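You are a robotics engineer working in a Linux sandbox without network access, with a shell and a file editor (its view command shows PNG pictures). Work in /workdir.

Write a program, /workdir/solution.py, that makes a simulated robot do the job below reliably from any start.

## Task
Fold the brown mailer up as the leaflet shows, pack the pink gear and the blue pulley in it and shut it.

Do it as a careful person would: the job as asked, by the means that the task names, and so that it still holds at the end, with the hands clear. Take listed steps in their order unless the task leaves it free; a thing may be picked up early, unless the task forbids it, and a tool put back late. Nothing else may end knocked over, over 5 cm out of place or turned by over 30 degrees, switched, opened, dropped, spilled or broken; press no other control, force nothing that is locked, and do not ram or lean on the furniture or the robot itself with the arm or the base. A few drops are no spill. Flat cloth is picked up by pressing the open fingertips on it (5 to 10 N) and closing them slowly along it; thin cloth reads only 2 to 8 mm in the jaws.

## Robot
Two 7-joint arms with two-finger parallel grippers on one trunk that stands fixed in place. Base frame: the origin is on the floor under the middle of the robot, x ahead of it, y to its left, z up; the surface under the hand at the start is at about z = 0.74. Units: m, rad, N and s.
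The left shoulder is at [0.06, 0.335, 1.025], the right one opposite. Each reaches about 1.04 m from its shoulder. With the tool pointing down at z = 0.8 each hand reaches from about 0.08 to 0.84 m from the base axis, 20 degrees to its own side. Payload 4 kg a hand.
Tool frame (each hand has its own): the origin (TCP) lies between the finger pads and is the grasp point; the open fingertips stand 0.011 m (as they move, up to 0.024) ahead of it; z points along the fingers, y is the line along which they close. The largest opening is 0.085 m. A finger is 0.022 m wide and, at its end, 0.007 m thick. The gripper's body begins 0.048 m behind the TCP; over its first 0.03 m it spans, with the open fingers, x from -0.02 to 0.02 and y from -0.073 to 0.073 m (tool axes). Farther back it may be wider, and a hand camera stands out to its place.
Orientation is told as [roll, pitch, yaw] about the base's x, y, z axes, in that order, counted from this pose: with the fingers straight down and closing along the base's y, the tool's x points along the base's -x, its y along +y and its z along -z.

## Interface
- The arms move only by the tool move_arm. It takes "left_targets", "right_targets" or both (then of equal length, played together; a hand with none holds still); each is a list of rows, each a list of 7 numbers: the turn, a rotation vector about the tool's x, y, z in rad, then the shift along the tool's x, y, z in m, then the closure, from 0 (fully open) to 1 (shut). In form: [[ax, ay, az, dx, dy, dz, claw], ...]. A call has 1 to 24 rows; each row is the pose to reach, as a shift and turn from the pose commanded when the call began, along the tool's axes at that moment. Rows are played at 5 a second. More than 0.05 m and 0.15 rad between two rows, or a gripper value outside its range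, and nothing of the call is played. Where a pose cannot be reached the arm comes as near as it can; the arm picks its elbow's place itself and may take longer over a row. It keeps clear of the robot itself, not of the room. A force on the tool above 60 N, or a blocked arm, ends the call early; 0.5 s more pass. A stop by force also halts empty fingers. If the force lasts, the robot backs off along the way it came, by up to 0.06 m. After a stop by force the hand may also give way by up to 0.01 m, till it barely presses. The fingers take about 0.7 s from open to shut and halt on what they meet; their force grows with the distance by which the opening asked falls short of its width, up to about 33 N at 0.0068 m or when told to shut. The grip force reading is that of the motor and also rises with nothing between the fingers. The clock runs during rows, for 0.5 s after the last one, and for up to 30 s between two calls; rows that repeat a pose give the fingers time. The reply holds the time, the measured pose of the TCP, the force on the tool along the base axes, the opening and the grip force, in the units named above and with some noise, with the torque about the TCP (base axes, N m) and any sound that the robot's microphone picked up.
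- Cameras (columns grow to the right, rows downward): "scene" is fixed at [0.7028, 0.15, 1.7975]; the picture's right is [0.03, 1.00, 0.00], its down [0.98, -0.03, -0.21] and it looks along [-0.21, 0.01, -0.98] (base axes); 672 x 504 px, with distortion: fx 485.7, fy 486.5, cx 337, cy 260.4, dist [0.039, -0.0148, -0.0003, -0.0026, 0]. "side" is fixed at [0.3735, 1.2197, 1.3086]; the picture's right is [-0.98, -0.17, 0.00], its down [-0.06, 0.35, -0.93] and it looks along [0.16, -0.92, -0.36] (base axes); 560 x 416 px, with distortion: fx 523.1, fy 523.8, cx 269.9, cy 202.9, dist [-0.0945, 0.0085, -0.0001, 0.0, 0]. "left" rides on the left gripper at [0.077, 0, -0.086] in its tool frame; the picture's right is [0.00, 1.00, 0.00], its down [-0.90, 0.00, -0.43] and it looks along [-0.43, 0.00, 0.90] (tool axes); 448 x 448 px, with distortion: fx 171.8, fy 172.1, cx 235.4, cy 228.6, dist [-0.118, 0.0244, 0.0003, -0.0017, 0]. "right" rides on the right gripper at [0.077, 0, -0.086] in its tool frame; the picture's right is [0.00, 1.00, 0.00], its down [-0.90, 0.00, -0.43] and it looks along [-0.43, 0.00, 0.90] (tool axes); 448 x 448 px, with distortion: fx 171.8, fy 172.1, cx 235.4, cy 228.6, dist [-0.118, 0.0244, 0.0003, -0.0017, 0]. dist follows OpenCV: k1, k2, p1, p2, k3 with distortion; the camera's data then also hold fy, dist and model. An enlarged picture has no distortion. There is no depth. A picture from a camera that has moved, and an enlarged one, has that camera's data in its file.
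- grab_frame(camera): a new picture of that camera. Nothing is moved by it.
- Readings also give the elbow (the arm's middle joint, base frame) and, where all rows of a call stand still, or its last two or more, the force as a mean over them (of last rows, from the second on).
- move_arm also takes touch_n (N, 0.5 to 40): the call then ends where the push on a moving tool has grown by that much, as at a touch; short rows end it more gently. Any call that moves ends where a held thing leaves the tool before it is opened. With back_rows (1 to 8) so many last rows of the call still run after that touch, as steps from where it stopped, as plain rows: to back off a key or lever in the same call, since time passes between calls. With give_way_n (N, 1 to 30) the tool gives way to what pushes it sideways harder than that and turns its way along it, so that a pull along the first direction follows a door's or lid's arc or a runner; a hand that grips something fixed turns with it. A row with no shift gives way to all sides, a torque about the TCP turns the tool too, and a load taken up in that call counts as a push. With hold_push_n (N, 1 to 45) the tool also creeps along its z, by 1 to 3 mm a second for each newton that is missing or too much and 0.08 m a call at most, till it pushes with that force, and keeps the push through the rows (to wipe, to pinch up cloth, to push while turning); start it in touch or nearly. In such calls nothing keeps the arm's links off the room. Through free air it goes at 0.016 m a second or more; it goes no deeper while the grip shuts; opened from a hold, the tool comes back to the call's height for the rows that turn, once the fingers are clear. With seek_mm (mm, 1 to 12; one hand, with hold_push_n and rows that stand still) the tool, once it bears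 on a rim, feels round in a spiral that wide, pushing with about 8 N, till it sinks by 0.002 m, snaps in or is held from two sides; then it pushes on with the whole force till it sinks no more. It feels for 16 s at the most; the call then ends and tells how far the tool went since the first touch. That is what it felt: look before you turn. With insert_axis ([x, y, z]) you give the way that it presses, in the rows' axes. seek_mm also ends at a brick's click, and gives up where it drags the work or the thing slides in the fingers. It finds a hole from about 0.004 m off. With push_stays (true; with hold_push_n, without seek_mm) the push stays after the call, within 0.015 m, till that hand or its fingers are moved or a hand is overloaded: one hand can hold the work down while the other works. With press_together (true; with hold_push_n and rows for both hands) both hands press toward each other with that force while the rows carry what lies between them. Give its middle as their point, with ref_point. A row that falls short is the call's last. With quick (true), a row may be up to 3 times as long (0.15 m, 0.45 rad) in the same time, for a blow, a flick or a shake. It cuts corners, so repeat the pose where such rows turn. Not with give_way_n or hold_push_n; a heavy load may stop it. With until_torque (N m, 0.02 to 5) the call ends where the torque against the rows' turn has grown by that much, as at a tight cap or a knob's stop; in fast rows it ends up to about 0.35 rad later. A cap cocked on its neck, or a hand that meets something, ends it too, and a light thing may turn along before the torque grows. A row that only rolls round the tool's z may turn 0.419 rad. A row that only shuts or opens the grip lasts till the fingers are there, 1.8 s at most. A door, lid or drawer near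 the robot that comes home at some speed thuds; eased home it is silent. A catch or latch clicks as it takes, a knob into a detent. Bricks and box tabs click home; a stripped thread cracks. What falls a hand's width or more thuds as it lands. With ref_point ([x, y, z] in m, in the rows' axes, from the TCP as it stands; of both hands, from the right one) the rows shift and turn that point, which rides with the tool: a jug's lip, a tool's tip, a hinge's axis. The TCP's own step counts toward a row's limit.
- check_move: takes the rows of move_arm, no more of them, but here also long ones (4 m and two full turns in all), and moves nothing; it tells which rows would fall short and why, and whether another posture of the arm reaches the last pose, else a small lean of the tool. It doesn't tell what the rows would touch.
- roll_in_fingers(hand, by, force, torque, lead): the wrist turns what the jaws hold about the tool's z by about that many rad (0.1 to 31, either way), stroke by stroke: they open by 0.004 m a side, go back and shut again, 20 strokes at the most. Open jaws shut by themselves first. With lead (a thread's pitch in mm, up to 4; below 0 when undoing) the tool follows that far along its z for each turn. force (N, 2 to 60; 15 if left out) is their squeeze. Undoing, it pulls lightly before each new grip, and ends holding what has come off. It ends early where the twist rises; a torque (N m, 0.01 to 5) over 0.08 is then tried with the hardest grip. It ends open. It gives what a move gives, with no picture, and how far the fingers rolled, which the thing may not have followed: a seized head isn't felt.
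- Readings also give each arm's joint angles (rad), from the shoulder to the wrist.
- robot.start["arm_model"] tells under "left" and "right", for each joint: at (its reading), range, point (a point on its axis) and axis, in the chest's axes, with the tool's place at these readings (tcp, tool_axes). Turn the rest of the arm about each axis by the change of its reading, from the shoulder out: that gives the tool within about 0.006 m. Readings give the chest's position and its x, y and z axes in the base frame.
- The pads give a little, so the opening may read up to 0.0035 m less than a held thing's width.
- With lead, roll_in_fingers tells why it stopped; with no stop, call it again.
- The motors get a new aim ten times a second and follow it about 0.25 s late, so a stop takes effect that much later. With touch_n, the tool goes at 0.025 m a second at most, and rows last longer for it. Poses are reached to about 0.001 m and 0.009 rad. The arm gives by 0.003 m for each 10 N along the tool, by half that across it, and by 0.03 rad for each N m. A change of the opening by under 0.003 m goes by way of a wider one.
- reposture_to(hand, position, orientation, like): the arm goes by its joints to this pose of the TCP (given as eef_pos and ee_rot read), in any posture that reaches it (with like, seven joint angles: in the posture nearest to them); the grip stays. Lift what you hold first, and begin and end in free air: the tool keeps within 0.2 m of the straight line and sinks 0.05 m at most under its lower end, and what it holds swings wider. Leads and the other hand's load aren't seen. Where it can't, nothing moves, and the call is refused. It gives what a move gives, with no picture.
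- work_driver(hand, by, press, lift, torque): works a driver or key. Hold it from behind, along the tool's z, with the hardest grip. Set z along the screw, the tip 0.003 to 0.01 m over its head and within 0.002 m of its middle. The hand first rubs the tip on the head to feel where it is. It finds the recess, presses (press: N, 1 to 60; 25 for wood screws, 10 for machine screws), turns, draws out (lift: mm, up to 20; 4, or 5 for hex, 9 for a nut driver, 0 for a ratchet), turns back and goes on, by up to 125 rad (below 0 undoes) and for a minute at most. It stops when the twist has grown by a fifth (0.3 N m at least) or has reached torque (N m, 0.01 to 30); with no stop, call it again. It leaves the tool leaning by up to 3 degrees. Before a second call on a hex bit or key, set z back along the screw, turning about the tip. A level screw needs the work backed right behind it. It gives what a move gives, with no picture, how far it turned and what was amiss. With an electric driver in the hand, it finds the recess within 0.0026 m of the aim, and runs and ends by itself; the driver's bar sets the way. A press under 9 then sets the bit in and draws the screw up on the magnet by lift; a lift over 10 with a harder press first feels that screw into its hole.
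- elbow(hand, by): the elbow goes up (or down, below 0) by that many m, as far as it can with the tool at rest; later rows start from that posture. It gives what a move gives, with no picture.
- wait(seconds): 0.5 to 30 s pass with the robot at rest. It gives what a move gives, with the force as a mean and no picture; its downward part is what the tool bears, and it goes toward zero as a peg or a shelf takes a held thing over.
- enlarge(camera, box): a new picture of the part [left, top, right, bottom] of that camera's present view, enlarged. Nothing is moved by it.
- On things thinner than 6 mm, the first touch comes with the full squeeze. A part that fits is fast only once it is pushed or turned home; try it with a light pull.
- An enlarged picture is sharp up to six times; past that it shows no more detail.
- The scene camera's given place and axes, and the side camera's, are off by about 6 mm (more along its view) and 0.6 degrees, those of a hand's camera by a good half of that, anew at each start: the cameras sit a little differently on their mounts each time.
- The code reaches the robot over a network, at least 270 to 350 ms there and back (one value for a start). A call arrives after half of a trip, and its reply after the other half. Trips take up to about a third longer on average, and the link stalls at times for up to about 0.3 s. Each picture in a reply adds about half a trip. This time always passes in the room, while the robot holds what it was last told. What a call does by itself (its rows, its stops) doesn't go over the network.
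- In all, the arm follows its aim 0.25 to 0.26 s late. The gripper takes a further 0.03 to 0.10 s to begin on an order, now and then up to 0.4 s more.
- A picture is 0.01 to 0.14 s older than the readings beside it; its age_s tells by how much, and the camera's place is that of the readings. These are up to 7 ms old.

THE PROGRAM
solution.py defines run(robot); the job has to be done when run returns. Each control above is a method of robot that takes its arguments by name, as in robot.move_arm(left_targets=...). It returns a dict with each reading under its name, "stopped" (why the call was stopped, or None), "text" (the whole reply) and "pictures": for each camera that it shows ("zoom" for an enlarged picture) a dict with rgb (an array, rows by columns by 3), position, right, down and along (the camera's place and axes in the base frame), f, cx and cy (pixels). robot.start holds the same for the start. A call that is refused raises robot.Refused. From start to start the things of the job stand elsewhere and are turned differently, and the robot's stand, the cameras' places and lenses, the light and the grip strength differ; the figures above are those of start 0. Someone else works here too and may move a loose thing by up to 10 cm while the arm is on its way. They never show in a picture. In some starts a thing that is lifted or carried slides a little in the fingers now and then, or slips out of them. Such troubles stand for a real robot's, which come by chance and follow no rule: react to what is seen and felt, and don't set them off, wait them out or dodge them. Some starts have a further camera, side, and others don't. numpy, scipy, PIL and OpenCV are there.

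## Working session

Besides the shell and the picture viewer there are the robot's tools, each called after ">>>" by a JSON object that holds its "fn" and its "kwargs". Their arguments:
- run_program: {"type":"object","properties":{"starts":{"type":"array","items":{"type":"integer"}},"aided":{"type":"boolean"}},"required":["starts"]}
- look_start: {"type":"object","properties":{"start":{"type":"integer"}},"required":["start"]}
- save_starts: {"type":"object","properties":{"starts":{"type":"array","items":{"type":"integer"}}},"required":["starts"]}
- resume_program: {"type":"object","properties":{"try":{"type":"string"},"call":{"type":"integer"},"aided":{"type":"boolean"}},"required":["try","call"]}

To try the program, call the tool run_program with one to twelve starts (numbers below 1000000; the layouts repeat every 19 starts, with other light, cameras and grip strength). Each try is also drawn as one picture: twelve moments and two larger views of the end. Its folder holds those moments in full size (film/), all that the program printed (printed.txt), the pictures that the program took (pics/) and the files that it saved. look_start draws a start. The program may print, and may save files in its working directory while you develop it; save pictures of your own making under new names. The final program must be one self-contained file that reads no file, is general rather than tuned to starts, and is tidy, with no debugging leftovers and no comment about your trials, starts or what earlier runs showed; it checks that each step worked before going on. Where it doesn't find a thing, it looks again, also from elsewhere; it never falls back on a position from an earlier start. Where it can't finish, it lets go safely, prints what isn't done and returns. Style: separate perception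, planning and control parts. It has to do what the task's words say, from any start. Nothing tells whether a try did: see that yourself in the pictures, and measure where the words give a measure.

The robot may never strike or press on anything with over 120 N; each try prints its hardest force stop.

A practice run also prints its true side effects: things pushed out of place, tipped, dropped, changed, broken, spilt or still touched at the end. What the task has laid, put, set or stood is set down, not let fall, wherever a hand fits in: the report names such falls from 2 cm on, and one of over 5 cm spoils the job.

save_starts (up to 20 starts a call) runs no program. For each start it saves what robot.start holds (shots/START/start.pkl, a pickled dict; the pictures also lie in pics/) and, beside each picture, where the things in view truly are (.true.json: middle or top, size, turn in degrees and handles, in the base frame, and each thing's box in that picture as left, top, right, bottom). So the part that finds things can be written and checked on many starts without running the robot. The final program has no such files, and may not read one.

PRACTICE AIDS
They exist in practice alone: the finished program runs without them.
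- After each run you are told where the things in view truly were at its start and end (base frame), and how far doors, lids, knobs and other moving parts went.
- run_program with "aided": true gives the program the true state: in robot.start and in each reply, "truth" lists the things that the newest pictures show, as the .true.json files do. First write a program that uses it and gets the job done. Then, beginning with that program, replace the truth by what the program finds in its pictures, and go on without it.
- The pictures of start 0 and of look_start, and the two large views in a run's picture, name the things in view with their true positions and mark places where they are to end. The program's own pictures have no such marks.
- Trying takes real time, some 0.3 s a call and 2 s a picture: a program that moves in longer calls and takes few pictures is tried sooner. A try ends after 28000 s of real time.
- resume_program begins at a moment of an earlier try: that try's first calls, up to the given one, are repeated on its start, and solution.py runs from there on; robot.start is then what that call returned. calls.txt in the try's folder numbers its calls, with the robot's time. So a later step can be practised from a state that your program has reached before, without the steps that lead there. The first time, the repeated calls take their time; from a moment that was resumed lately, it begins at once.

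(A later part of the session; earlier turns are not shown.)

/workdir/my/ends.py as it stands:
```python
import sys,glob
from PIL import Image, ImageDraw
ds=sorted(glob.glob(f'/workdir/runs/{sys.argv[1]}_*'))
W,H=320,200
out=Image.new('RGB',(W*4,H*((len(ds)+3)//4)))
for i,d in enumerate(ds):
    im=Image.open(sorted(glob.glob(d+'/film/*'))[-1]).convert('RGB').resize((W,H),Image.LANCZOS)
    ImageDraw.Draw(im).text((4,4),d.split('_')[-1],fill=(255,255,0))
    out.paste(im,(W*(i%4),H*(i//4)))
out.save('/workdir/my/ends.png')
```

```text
truly, parts that move: brown mailer tuck flap turns from 90 (shut) to 0 (open) degrees: -0 at the start, -0 to 108.2 on the way, 88 at the end; brown mailer left lid wing turns from 90 (shut) to 0 (open) degrees: 0 at the start, -0.6 to 157.9 on the way, 90.9 at the end; brown mailer lid turns from 90 (shut) to 0 (open) degrees: -0 at the start, -0.1 to 91.4 on the way, 91.4 at the end; brown mailer right inner wall turns from 90 (shut) to 0 (open) degrees: -0 at the start, -0.3 to 109.2 on the way, 96.3 at the end; brown mailer left back ear turns from 90 (shut) to 0 (open) degrees: 0 at the start, -0.8 to 152.2 on the way, 89.5 at the end; brown mailer right wall top turns from 90 (shut) to 0 (open) degrees: -0 at the start, -0.2 to 96.1 on the way, 82.9 at the end; brown mailer back wall turns from 90 (shut) to 0 (open) degrees: -0 at the start, -0.1 to 129.5 on the way, 91.3 at the end; brown mailer right lid wing turns from 90 (shut) to 0 (open) degrees: 0 at the start, 0 to 172 on the way, 103.2 at the end
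The mailer is packed and shut.

start 202532: the program ran to its end; ended at 649 s after 373 calls; force stops 0; side effects: none; picture: runs/082_start202532/film.png
truly, at the start (base frame, m): brown mailer middle [0.411, -0.061, 0.741], turned -100.0 degrees; pink gear middle [0.571, 0.196, 0.748], turned 41.0 degrees; brown mailer inside top [0.414, -0.062, 0.743], turned -100.0 degrees; blue pulley middle [0.483, -0.286, 0.748], turned 120.0 degrees; brown mailer right lid wing middle [0.553, -0.187, 0.741], turned to 0.0 degrees (shut 90.0, open 0.0); brown mailer right back ear middle [0.471, -0.181, 0.741], turned to 0.0 degrees (shut 90.0, open 0.0); brown mailer right inner wall middle [0.378, -0.244, 0.741], turned to -0.0 degrees (shut 90.0, open 0.0); brown mailer right wall top middle [0.384, -0.211, 0.741], turned to -0.0 degrees (shut 90.0, open 0.0); refill coil middle [0.48, -0.505, 0.761], turned -90.0 degrees; brown mailer right outer wall middle [0.39, -0.178, 0.741], turned to -0.0 degrees (shut 90.0, open 0.0); brown mailer left inner wall middle [0.443, 0.122, 0.741], turned to -0.0 degrees (shut 90.0, open 0.0); brown mailer lid middle [0.57, -0.089, 0.741], turned to -0.0 degrees (shut 90.0, open 0.0); heat sink middle [0.43, 0.285, 0.746], turned -93.0 degrees; brown mailer left wall top middle [0.437, 0.09, 0.741], turned to -0.0 degrees (shut 90.0, open 0.0); brown mailer tuck flap middle [0.646, -0.103, 0.741], turned to -0.0 degrees (shut 90.0, open 0.0); wireless module middle [0.495, 0.345, 0.746], turned -83.0 degrees
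truly, at the end (base frame, m): brown mailer middle [0.472, -0.063, 0.741], turned -87.0 degrees; pink gear middle [0.483, -0.022, 0.751], turned -40.0 degrees; brown mailer inside top [0.476, -0.063, 0.743], turned -87.0 degrees; blue pulley middle [0.482, -0.092, 0.751], turned 156.0 degrees; heat sink middle [0.43, 0.285, 0.746], turned -93.0 degrees; heat sink middle [0.37, 0.285, 0.746], turned -85.0 degrees; heat sink middle [0.43, 0.345, 0.746], turned -76.0 degrees; heat sink middle [0.37, 0.345, 0.746], turned -98.0 degrees; cooling fan middle [0.295, 0.315, 0.75], turned -100.0 degrees; wireless module middle [0.495, 0.345, 0.746], turned -83.0 degrees; refill coil middle [0.48, -0.505, 0.761], turned -90.0 degrees; humidity meter middle [0.33, -0.49, 0.748], turned -90.0 degrees; brown mailer right wall top middle [0.477, -0.148, 0.802], turned to 90.5 degrees (shut 90.0, open 0.0); desiccant pod middle [0.32, -0.58, 0.768], turned -90.0 degrees; brown mailer right front ear middle [0.445, -0.15, 0.773], turned to 89.4 degrees (shut 90.0, open 0.0); brown mailer right outer wall middle [0.477, -0.152, 0.772], turned to 89.5 degrees (shut 90.0, open 0.0)
truly, parts that move: brown mailer right lid wing turns from 90 (shut) to 0 (open) degrees: 0 at the start, -0.9 to 154.1 on the way, 89.1 at the end; brown mailer right back ear turns from 90 (shut) to 0 (open) degrees: 0 at the start, 0 to 150.5 on the way, 89.5 at the end; brown mailer right inner wall turns from 90 (shut) to 0 (open) degrees: -0 at the start, -0 to 108.8 on the way, 88.8 at the end; brown mailer right wall top turns from 90 (shut) to 0 (open) degrees: -0 at the start, -0.1 to 98.1 on the way, 90.5 at the end; brown mailer right outer wall turns from 90 (shut) to 0 (open) degrees: -0 at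 the start, -0 to 90.4 on the way, 89.5 at the end; brown mailer left inner wall turns from 90 (shut) to 0 (open) degrees: -0 at the start, -0.5 to 108.1 on the way, 95.4 at the end; brown mailer lid turns from 90 (shut) to 0 (open) degrees: -0 at the start, -0.1 to 91.4 on the way, 91.4 at the end; brown mailer left wall top turns from 90 (shut) to 0 (open) degrees: -0 at the start, -0.2 to 97.3 on the way, 83.9 at the end
The mailer is packed and shut.

start 93378: the program ran to its end; ended at 698 s after 404 calls; force stops 0; side effects: none; picture: runs/082_start93378/film.png
truly, at the start (base frame, m): brown mailer middle [0.428, -0.155, 0.741], turned -84.0 degrees; pink gear middle [0.59, 0.189, 0.748], turned 163.0 degrees; brown mailer inside top [0.432, -0.154, 0.743], turned -84.0 degrees; blue pulley middle [0.572, -0.362, 0.748], turned 98.0 degrees; brown mailer right wall top middle [0.443, -0.307, 0.741], turned to -0.0 degrees (shut 90.0, open 0.0); brown mailer right inner wall middle [0.446, -0.34, 0.741], turned to -0.0 degrees (shut 90.0, open 0.0); brown mailer right outer wall middle [0.439, -0.273, 0.741], turned to -0.0 degrees (shut 90.0, open 0.0); brown mailer left inner wall middle [0.41, 0.03, 0.741], turned to -0.0 degrees (shut 90.0, open 0.0); brown mailer left wall top middle [0.413, -0.003, 0.741], turned to -0.0 degrees (shut 90.0, open 0.0); brown mailer right back ear middle [0.518, -0.254, 0.741], turned to 0.0 degrees (shut 90.0, open 0.0); brown mailer left outer wall middle [0.416, -0.036, 0.741], turned to -0.0 degrees (shut 90.0, open 0.0); brown mailer right front ear middle [0.358, -0.27, 0.741], turned to -0.0 degrees (shut 90.0, open 0.0); brown mailer left front ear middle [0.337, -0.056, 0.741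], turned to -0.0 degrees (shut 90.0, open 0.0); brown mailer left back ear middle [0.498, -0.04, 0.741], turned to 0.0 degrees (shut 90.0, open 0.0); brown mailer right lid wing middle [0.599, -0.238, 0.741], turned to 0.0 degrees (shut 90.0, open 0.0); brown mailer back wall middle [0.51, -0.147, 0.741], turned to -0.0 degrees (shut 90.0, open 0.0)
truly, at the end (base frame, m): brown mailer middle [0.469, -0.061, 0.741], turned -89.0 degrees; pink gear middle [0.486, -0.02, 0.751], turned 170.0 degrees; brown mailer inside top [0.473, -0.061, 0.743], turned -89.0 degrees; blue pulley middle [0.481, -0.09, 0.751], turned 95.0 degrees; heat sink middle [0.42, 0.285, 0.746], turned -85.0 degrees; cooling fan middle [0.345, 0.315, 0.75], turned -100.0 degrees; heat sink middle [0.42, 0.345, 0.746], turned -98.0 degrees; heat sink middle [0.48, 0.285, 0.746], turned -93.0 degrees; heat sink middle [0.48, 0.345, 0.746], turned -76.0 degrees; humidity meter middle [0.38, -0.49, 0.748], turned -90.0 degrees; wireless module middle [0.545, 0.345, 0.746], turned -83.0 degrees; refill coil middle [0.53, -0.505, 0.761], turned -90.0 degrees; brown mailer right wall top middle [0.471, -0.146, 0.803], turned to 84.1 degrees (shut 90.0, open 0.0); desiccant pod middle [0.37, -0.58, 0.768], turned -90.0 degrees; brown mailer right front ear middle [0.438, -0.147, 0.773], turned to 89.4 degrees (shut 90.0, open 0.0); brown mailer right outer wall middle [0.471, -0.149, 0.772], turned to 89.6 degrees (shut 90.0, open 0.0)
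truly, parts that move: brown mailer right wall top turns from 90 (shut) to 0 (open) degrees: -0 at the start, -0.1 to 98.4 on the way, 84.1 at the end; brown mailer right inner wall turns from 90 (shut) to 0 (open) degrees: -0 at the start, -0.3 to 108.4 on the way, 95.1 at the end; brown mailer right outer wall turns from 90 (shut) to 0 (open) degrees: -0 at the start, -3.7 to 90.4 on the way, 89.6 at the end; brown mailer left inner wall turns from 90 (shut) to 0 (open) degrees: -0 at the start, -0.8 to 109.3 on the way, 92.4 at the end; brown mailer left wall top turns from 90 (shut) to 0 (open) degrees: -0 at the start, -0.2 to 98.8 on the way, 86.9 at the end; brown mailer right back ear turns from 90 (shut) to 0 (open) degrees: 0 at the start, -1 to 155.1 on the way, 89.5 at the end; brown mailer left outer wall turns from 90 (shut) to 0 (open) degrees: -0 at the start, -2.5 to 90.4 on the way, 89.5 at the end; brown mailer right front ear turns from 90 (shut) to 0 (open) degrees: -0 at the start, -34.3 to 145 on the way, 89.4 at the end
The mailer is packed and shut.

start 176599: the program ran to its end; ended at 655 s after 362 calls; force stops 0; side effects: none; picture: runs/082_start176599/film.png
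truly, at the start (base frame, m): brown mailer middle [0.437, -0.031, 0.741], turned -76.0 degrees; pink gear middle [0.351, 0.246, 0.748], turned 98.0 degrees; brown mailer inside top [0.441, -0.03, 0.743], turned -76.0 degrees; blue pulley middle [0.681, -0.244, 0.748], turned -113.0 degrees; brown mailer right inner wall middle [0.482, -0.212, 0.741], turned to -0.0 degrees (shut 90.0, open 0.0); brown mailer right wall top middle [0.474, -0.18, 0.741], turned to -0.0 degrees (shut 90.0, open 0.0); brown mailer right outer wall middle [0.466, -0.147, 0.741], turned to -0.0 degrees (shut 90.0, open 0.0); brown mailer left back ear middle [0.489, 0.092, 0.741], turned to 0.0 degrees (shut 90.0, open 0.0); brown mailer left lid wing middle [0.57, 0.104, 0.741], turned to 0.0 degrees (shut 90.0, open 0.0); brown mailer right back ear middle [0.541, -0.116, 0.741], turned to 0.0 degrees (shut 90.0, open 0.0); brown mailer left wall top middle [0.4, 0.117, 0.741], turned to -0.0 degrees (shut 90.0, open 0.0); brown mailer left inner wall middle [0.392, 0.149, 0.741], turned to -0.0 degrees (shut 90.0, open 0.0); brown mailer right front ear middle [0.385, -0.155, 0.741], turned to -0.0 degrees (shut 90.0, open 0.0); brown mailer left outer wall middle [0.408, 0.084, 0.741], turned to -0.0 degrees (shut 90.0, open 0.0); brown mailer right lid wing middle [0.618, -0.088, 0.741], turned to 0.0 degrees (shut 90.0, open 0.0); brown mailer lid middle [0.594, 0.008, 0.741], turned to -0.0 degrees (shut 90.0, open 0.0)
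truly, at the end (base frame, m): brown mailer middle [0.464, -0.061, 0.741], turned -90.0 degrees; pink gear middle [0.481, -0.018, 0.751], turned 66.0 degrees; brown mailer inside top [0.468, -0.061, 0.743], turned -90.0 degrees; blue pulley middle [0.476, -0.092, 0.751], turned -115.0 degrees; heat sink middle [0.42, 0.335, 0.746], turned -85.0 degrees; cooling fan middle [0.345, 0.365, 0.75], turned -100.0 degrees; heat sink middle [0.48, 0.335, 0.746], turned -93.0 degrees; humidity meter middle [0.38, -0.44, 0.748], turned -90.0 degrees; heat sink middle [0.42, 0.395, 0.746], turned -98.0 degrees; heat sink middle [0.48, 0.395, 0.746], turned -76.0 degrees; brown mailer right wall top middle [0.465, -0.146, 0.803], turned to 87.7 degrees (shut 90.0, open 0.0); refill coil middle [0.53, -0.455, 0.761], turned -90.0 degrees; desiccant pod middle [0.37, -0.53, 0.768], turned -90.0 degrees; wireless module middle [0.545, 0.395, 0.746], turned -83.0 degrees; brown mailer right front ear middle [0.432, -0.146, 0.773], turned to 89.4 degrees (shut 90.0, open 0.0); brown mailer right outer wall middle [0.465, -0.149, 0.772], turned to 89.5 degrees (shut 90.0, open 0.0)
truly, parts that move: brown mailer right inner wall turns from 90 (shut) to 0 (open) degrees: -0 at the start, -1.2 to 106.7 on the way, 91.7 at the end; brown mailer right wall top turns from 90 (shut) to 0 (open) degrees: -0 at the start, -0.4 to 98.2 on the way, 87.7 at the end; brown mailer right outer wall turns from 90 (shut) to 0 (open) degrees: -0 at the start, -2.8 to 90.4 on the way, 89.5 at the end; brown mailer left back ear turns from 90 (shut) to 0 (open) degrees: 0 at the start, 0 to 148.3 on the way, 89.5 at the end; brown mailer left lid wing turns from 90 (shut) to 0 (open) degrees: 0 at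 the start, 0 to 172 on the way, 101.1 at the end; brown mailer right back ear turns from 90 (shut) to 0 (open) degrees: 0 at the start, -0.6 to 151.5 on the way, 89.5 at the end; brown mailer left wall top turns from 90 (shut) to 0 (open) degrees: -0 at the start, -1.4 to 97.5 on the way, 85.3 at the end; brown mailer left inner wall turns from 90 (shut) to 0 (open) degrees: -0 at the start, -1.5 to 108.8 on the way, 94 at the end
The mailer is packed and shut.

start 773238: the program ran to its end; ended at 611 s after 352 calls; force stops 0; side effects: none; picture: runs/082_start773238/film.png
truly, at the start (base frame, m): brown mailer middle [0.477, 0.011, 0.741], turned -78.0 degrees; pink gear middle [0.544, 0.24, 0.748], turned 53.0 degrees; brown mailer inside top [0.481, 0.012, 0.743], turned -78.0 degrees; blue pulley middle [0.465, -0.327, 0.748], turned 107.0 degrees; brown mailer right inner wall middle [0.516, -0.171, 0.741], turned to -0.0 degrees (shut 90.0, open 0.0); brown mailer right wall top middle [0.509, -0.138, 0.741], turned to -0.0 degrees (shut 90.0, open 0.0); brown mailer right outer wall middle [0.502, -0.105, 0.741], turned to -0.0 degrees (shut 90.0, open 0.0); brown mailer right front ear middle [0.421, -0.111, 0.741], turned to -0.0 degrees (shut 90.0, open 0.0); brown mailer right back ear middle [0.579, -0.077, 0.741], turned to 0.0 degrees (shut 90.0, open 0.0); humidity meter middle [0.43, -0.44, 0.748], turned -90.0 degrees; brown mailer left inner wall middle [0.438, 0.193, 0.741], turned to -0.0 degrees (shut 90.0, open 0.0); brown mailer left wall top middle [0.445, 0.161, 0.741], turned to -0.0 degrees (shut 90.0, open 0.0); refill coil middle [0.58, -0.455, 0.761], turned -90.0 degrees; brown mailer left outer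 wall middle [0.452, 0.127, 0.741], turned to -0.0 degrees (shut 90.0, open 0.0); brown mailer left front ear middle [0.376, 0.099, 0.741], turned to -0.0 degrees (shut 90.0, open 0.0); heat sink middle [0.47, 0.335, 0.746], turned -85.0 degrees
truly, at the end (base frame, m): brown mailer middle [0.469, -0.064, 0.741], turned -88.0 degrees; pink gear middle [0.49, -0.021, 0.751], turned 68.0 degrees; brown mailer inside top [0.473, -0.063, 0.743], turned -88.0 degrees; blue pulley middle [0.486, -0.092, 0.751], turned -161.0 degrees; cooling fan middle [0.395, 0.365, 0.75], turned -100.0 degrees; heat sink middle [0.47, 0.335, 0.746], turned -85.0 degrees; humidity meter middle [0.43, -0.44, 0.748], turned -90.0 degrees; heat sink middle [0.47, 0.395, 0.746], turned -98.0 degrees; heat sink middle [0.53, 0.335, 0.746], turned -93.0 degrees; brown mailer right wall top middle [0.472, -0.149, 0.803], turned to 87.7 degrees (shut 90.0, open 0.0); desiccant pod middle [0.42, -0.53, 0.768], turned -90.0 degrees; heat sink middle [0.53, 0.395, 0.746], turned -76.0 degrees; brown mailer right front ear middle [0.439, -0.15, 0.773], turned to 89.4 degrees (shut 90.0, open 0.0); brown mailer right outer wall middle [0.472, -0.152, 0.772], turned to 89.5 degrees (shut 90.0, open 0.0); brown mailer right lid wing middle [0.473, -0.141, 0.778], turned to 89.0 degrees (shut 90.0, open 0.0); brown mailer right inner wall middle [0.472, -0.145, 0.773], turned to 91.6 degrees (shut 90.0, open 0.0)
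truly, parts that move: brown mailer right inner wall turns from 90 (shut) to 0 (open) degrees: -0 at the start, -1 to 99.2 on the way, 91.6 at the end; brown mailer right wall top turns from 90 (shut) to 0 (open) degrees: -0 at the start, -0.4 to 98.3 on the way, 87.7 at the end; brown mailer right outer wall turns from 90 (shut) to 0 (open) degrees: -0 at the start, -2.8 to 90.4 on the way, 89.5 at the end; brown mailer right front ear turns from 90 (shut) to 0 (open) degrees: -0 at the start, -34.5 to 145.5 on the way, 89.4 at the end; brown mailer right back ear turns from 90 (shut) to 0 (open) degrees: 0 at the start, -0.9 to 152.7 on the way, 89.5 at the end; brown mailer left inner wall turns from 90 (shut) to 0 (open) degrees: -0 at the start, -0.7 to 109.1 on the way, 95.4 at the end; brown mailer left wall top turns from 90 (shut) to 0 (open) degrees: -0 at the start, -0.1 to 98 on the way, 83.9 at the end; brown mailer left outer wall turns from 90 (shut) to 0 (open) degrees: -0 at the start, -0.2 to 90.3 on the way, 89.6 at the end
The mailer is packed and shut.

start 772650: the program ran to its end; ended at 690 s after 380 calls; force stops 0; side effects: none; picture: runs/082_start772650/film.png
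truly, at the start (base frame, m): brown mailer middle [0.422, -0.152, 0.741], turned -55.0 degrees; pink gear middle [0.521, 0.181, 0.748], turned 149.0 degrees; brown mailer inside top [0.426, -0.15, 0.743], turned -55.0 degrees; blue pulley middle [0.336, -0.344, 0.748], turned 29.0 degrees; refill coil middle [0.48, -0.505, 0.761], turned -90.0 degrees; spool hub middle [0.47, -0.69, 0.775], turned -90.0 degrees; leaflet middle [0.729, -0.69, 0.873], turned -90.0 degrees; desiccant pod middle [0.32, -0.58, 0.768], turned -90.0 degrees; humidity meter middle [0.33, -0.49, 0.748], turned -90.0 degrees; brown mailer left lid wing middle [0.499, 0.022, 0.741], turned to 0.0 degrees (shut 90.0, open 0.0); brown mailer right inner wall middle [0.528, -0.305, 0.741], turned to -0.0 degrees (shut 90.0, open 0.0); filament clip middle [0.33, -0.645, 0.746], turned -80.0 degrees; brown mailer tuck flap middle [0.619, -0.016, 0.741], turned to -0.0 degrees (shut 90.0, open 0.0); brown mailer lid middle [0.556, -0.06, 0.741], turned to -0.0 degrees (shut 90.0, open 0.0); brown mailer left back ear middle [0.427, -0.018, 0.741], turned to 0.0 degrees (shut 90.0, open 0.0); brown mailer right wall top middle [0.51, -0.278, 0.741], turned to -0.0 degrees (shut 90.0, open 0.0)
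truly, at the end (base frame, m): brown mailer middle [0.47, -0.063, 0.741], turned -87.0 degrees; pink gear middle [0.486, -0.02, 0.751], turned 123.0 degrees; brown mailer inside top [0.474, -0.063, 0.743], turned -87.0 degrees; blue pulley middle [0.486, -0.09, 0.751], turned 33.0 degrees; heat sink middle [0.43, 0.285, 0.746], turned -93.0 degrees; heat sink middle [0.37, 0.285, 0.746], turned -85.0 degrees; heat sink middle [0.43, 0.345, 0.746], turned -76.0 degrees; heat sink middle [0.37, 0.345, 0.746], turned -98.0 degrees; cooling fan middle [0.295, 0.315, 0.75], turned -100.0 degrees; wireless module middle [0.495, 0.345, 0.746], turned -83.0 degrees; refill coil middle [0.48, -0.505, 0.761], turned -90.0 degrees; humidity meter middle [0.33, -0.49, 0.748], turned -90.0 degrees; brown mailer right wall top middle [0.475, -0.148, 0.802], turned to 91.6 degrees (shut 90.0, open 0.0); desiccant pod middle [0.32, -0.58, 0.768], turned -90.0 degrees; brown mailer right front ear middle [0.443, -0.149, 0.773], turned to 89.4 degrees (shut 90.0, open 0.0); brown mailer right outer wall middle [0.475, -0.151, 0.772], turned to 89.5 degrees (shut 90.0, open 0.0)
truly, parts that move: brown mailer left lid wing turns from 90 (shut) to 0 (open) degrees: 0 at the start, -0.1 to 172 on the way, 101.1 at the end; brown mailer right inner wall turns from 90 (shut) to 0 (open) degrees: -0 at the start, -1.3 to 107.8 on the way, 87.8 at the end; brown mailer tuck flap turns from 90 (shut) to 0 (open) degrees: -0 at the start, -0 to 111.9 on the way, 88 at the end; brown mailer lid turns from 90 (shut) to 0 (open) degrees: -0 at the start, -0.1 to 91.4 on the way, 91.4 at the end; brown mailer left back ear turns from 90 (shut) to 0 (open) degrees: 0 at the start, 0 to 149.3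 on the way, 89.5 at the end; brown mailer right wall top turns from 90 (shut) to 0 (open) degrees: -0 at the start, -0.3 to 98.2 on the way, 91.6 at the end; brown mailer right front ear turns from 90 (shut) to 0 (open) degrees: -0 at the start, -31.2 to 146.1 on the way, 89.4 at the end; brown mailer right outer wall turns from 90 (shut) to 0 (open) degrees: -0 at the start, -3.2 to 90.4 on the way, 89.5 at the end
The mailer is packed and shut.

start 557704: the program ran to its end; ended at 662 s after 354 calls; force stops 0; side effects: none; picture: runs/082_start557704/film.png
truly, at the start (base frame, m): brown mailer middle [0.413, -0.039, 0.741], turned -11.0 degrees; pink gear middle [0.334, 0.245, 0.748], turned -156.0 degrees; brown mailer inside top [0.414, -0.035, 0.743], turned -11.0 degrees; blue pulley middle [0.405, -0.275, 0.748], turned -31.0 degrees; brown mailer right lid wing middle [0.543, 0.101, 0.741], turned to 0.0 degrees (shut 90.0, open 0.0); brown mailer tuck flap middle [0.46, 0.195, 0.741], turned to -0.0 degrees (shut 90.0, open 0.0); brown mailer lid middle [0.445, 0.12, 0.741], turned to -0.0 degrees (shut 90.0, open 0.0); brown mailer right front ear middle [0.503, -0.139, 0.741], turned to -0.0 degrees (shut 90.0, open 0.0); brown mailer right back ear middle [0.535, 0.019, 0.741], turned to 0.0 degrees (shut 90.0, open 0.0); brown mailer back wall middle [0.429, 0.041, 0.741], turned to -0.0 degrees (shut 90.0, open 0.0); refill coil middle [0.48, -0.455, 0.761], turned -90.0 degrees; brown mailer front wall middle [0.398, -0.119, 0.741], turned to 0.0 degrees (shut 90.0, open 0.0); brown mailer left lid wing middle [0.348, 0.139, 0.741], turned to 0.0 degrees (shut 90.0, open 0.0); brown mailer right outer wall middle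 [0.53, -0.063, 0.741], turned to -0.0 degrees (shut 90.0, open 0.0); heat sink middle [0.43, 0.335, 0.746], turned -93.0 degrees; brown mailer right wall top middle [0.563, -0.069, 0.741], turned to -0.0 degrees (shut 90.0, open 0.0)
truly, at the end (base frame, m): brown mailer middle [0.467, -0.062, 0.741], turned -90.0 degrees; pink gear middle [0.487, -0.02, 0.751], turned 176.0 degrees; brown mailer inside top [0.471, -0.062, 0.743], turned -90.0 degrees; blue pulley middle [0.484, -0.09, 0.751], turned 3.0 degrees; heat sink middle [0.43, 0.335, 0.746], turned -93.0 degrees; heat sink middle [0.37, 0.335, 0.746], turned -85.0 degrees; heat sink middle [0.43, 0.395, 0.746], turned -76.0 degrees; heat sink middle [0.37, 0.395, 0.746], turned -98.0 degrees; refill coil middle [0.48, -0.455, 0.761], turned -90.0 degrees; humidity meter middle [0.33, -0.44, 0.748], turned -90.0 degrees; cooling fan middle [0.295, 0.365, 0.75], turned -100.0 degrees; wireless module middle [0.495, 0.395, 0.746], turned -83.0 degrees; brown mailer right wall top middle [0.468, -0.147, 0.803], turned to 83.9 degrees (shut 90.0, open 0.0); brown mailer right front ear middle [0.435, -0.147, 0.773], turned to 89.4 degrees (shut 90.0, open 0.0); desiccant pod middle [0.32, -0.53, 0.768], turned -90.0 degrees; brown mailer right outer wall middle [0.468, -0.15, 0.772], turned to 89.6 degrees (shut 90.0, open 0.0)
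truly, parts that move: brown mailer right lid wing turns from 90 (shut) to 0 (open) degrees: 0 at the start, -0.7 to 156.6 on the way, 90.2 at the end; brown mailer tuck flap turns from 90 (shut) to 0 (open) degrees: -0 at the start, -0 to 109.8 on the way, 87.3 at the end; brown mailer lid turns from 90 (shut) to 0 (open) degrees: -0 at the start, -0.1 to 92.1 on the way, 92 at the end; brown mailer right front ear turns from 90 (shut) to 0 (open) degrees: -0 at the start, -35.9 to 143.6 on the way, 89.4 at the end; brown mailer right back ear turns from 90 (shut) to 0 (open) degrees: 0 at the start, -0.9 to 154.6 on the way, 89.5 at the end; brown mailer back wall turns from 90 (shut) to 0 (open) degrees: -0 at the start, -0.8 to 130.2 on the way, 90.7 at the end; brown mailer front wall turns from 90 (shut) to 0 (open) degrees: 0 at the start, 0 to 150.6 on the way, 83 at the end; brown mailer left lid wing turns from 90 (shut) to 0 (open) degrees: 0 at the start, 0 to 172 on the way, 102.1 at the end
The mailer is packed and shut.
```

```bash
cd /workdir/my && python3 ends.py 082 && md5sum ../solution.py ../runs/08[12]_*/solution.py | cut -c1-32 | sort | uniq -c; cat ../runs/08[12]_*/printed.txt | sort | uniq -c; ls -d ../runs/08[12]_* | sed 's/.*start//' | awk '{print $1%19}' | sort -nu | tr '\n' ' '; echo; grep -nE 'open\(|truth|pickle|DEV0' ../solution.py; grep -hiE 'stop|thud|left the tool' ../runs/08[12]_*/calls.txt | cut -c1-140 | head
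```

```text
     25 12e6a1a0560e033aaef64f00e9b0e2d1
     24 The mailer is packed and shut.
0 1 2 3 4 5 6 7 8 9 10 11 12 13 14 15 16 17 18 
```

View /workdir/my/ends.png

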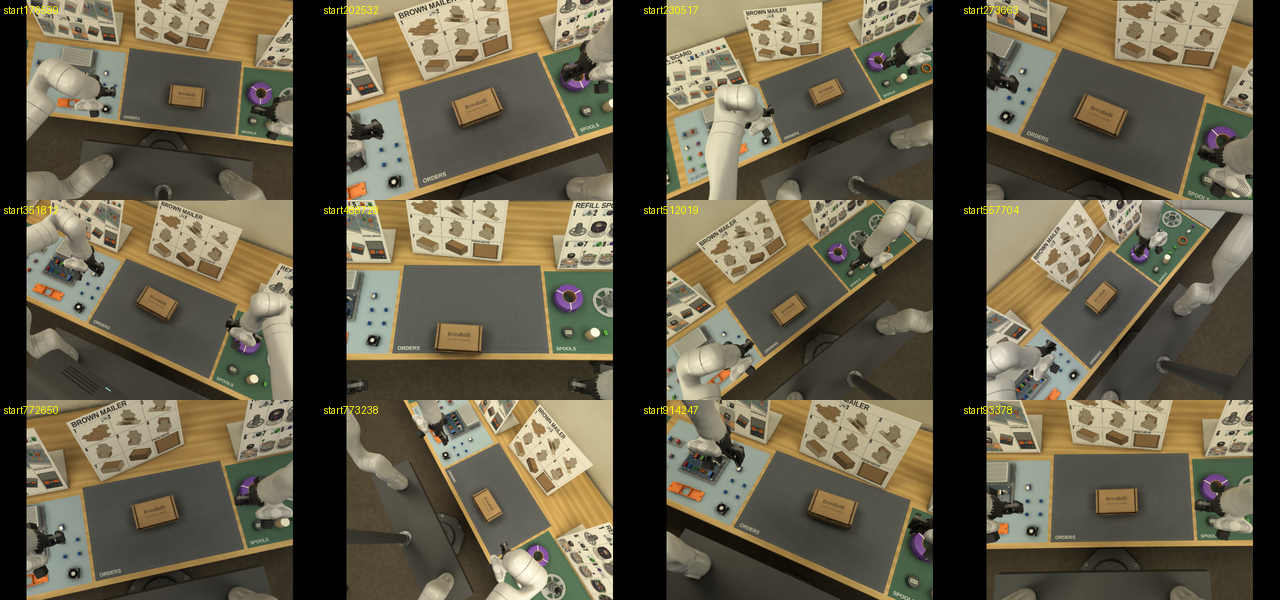

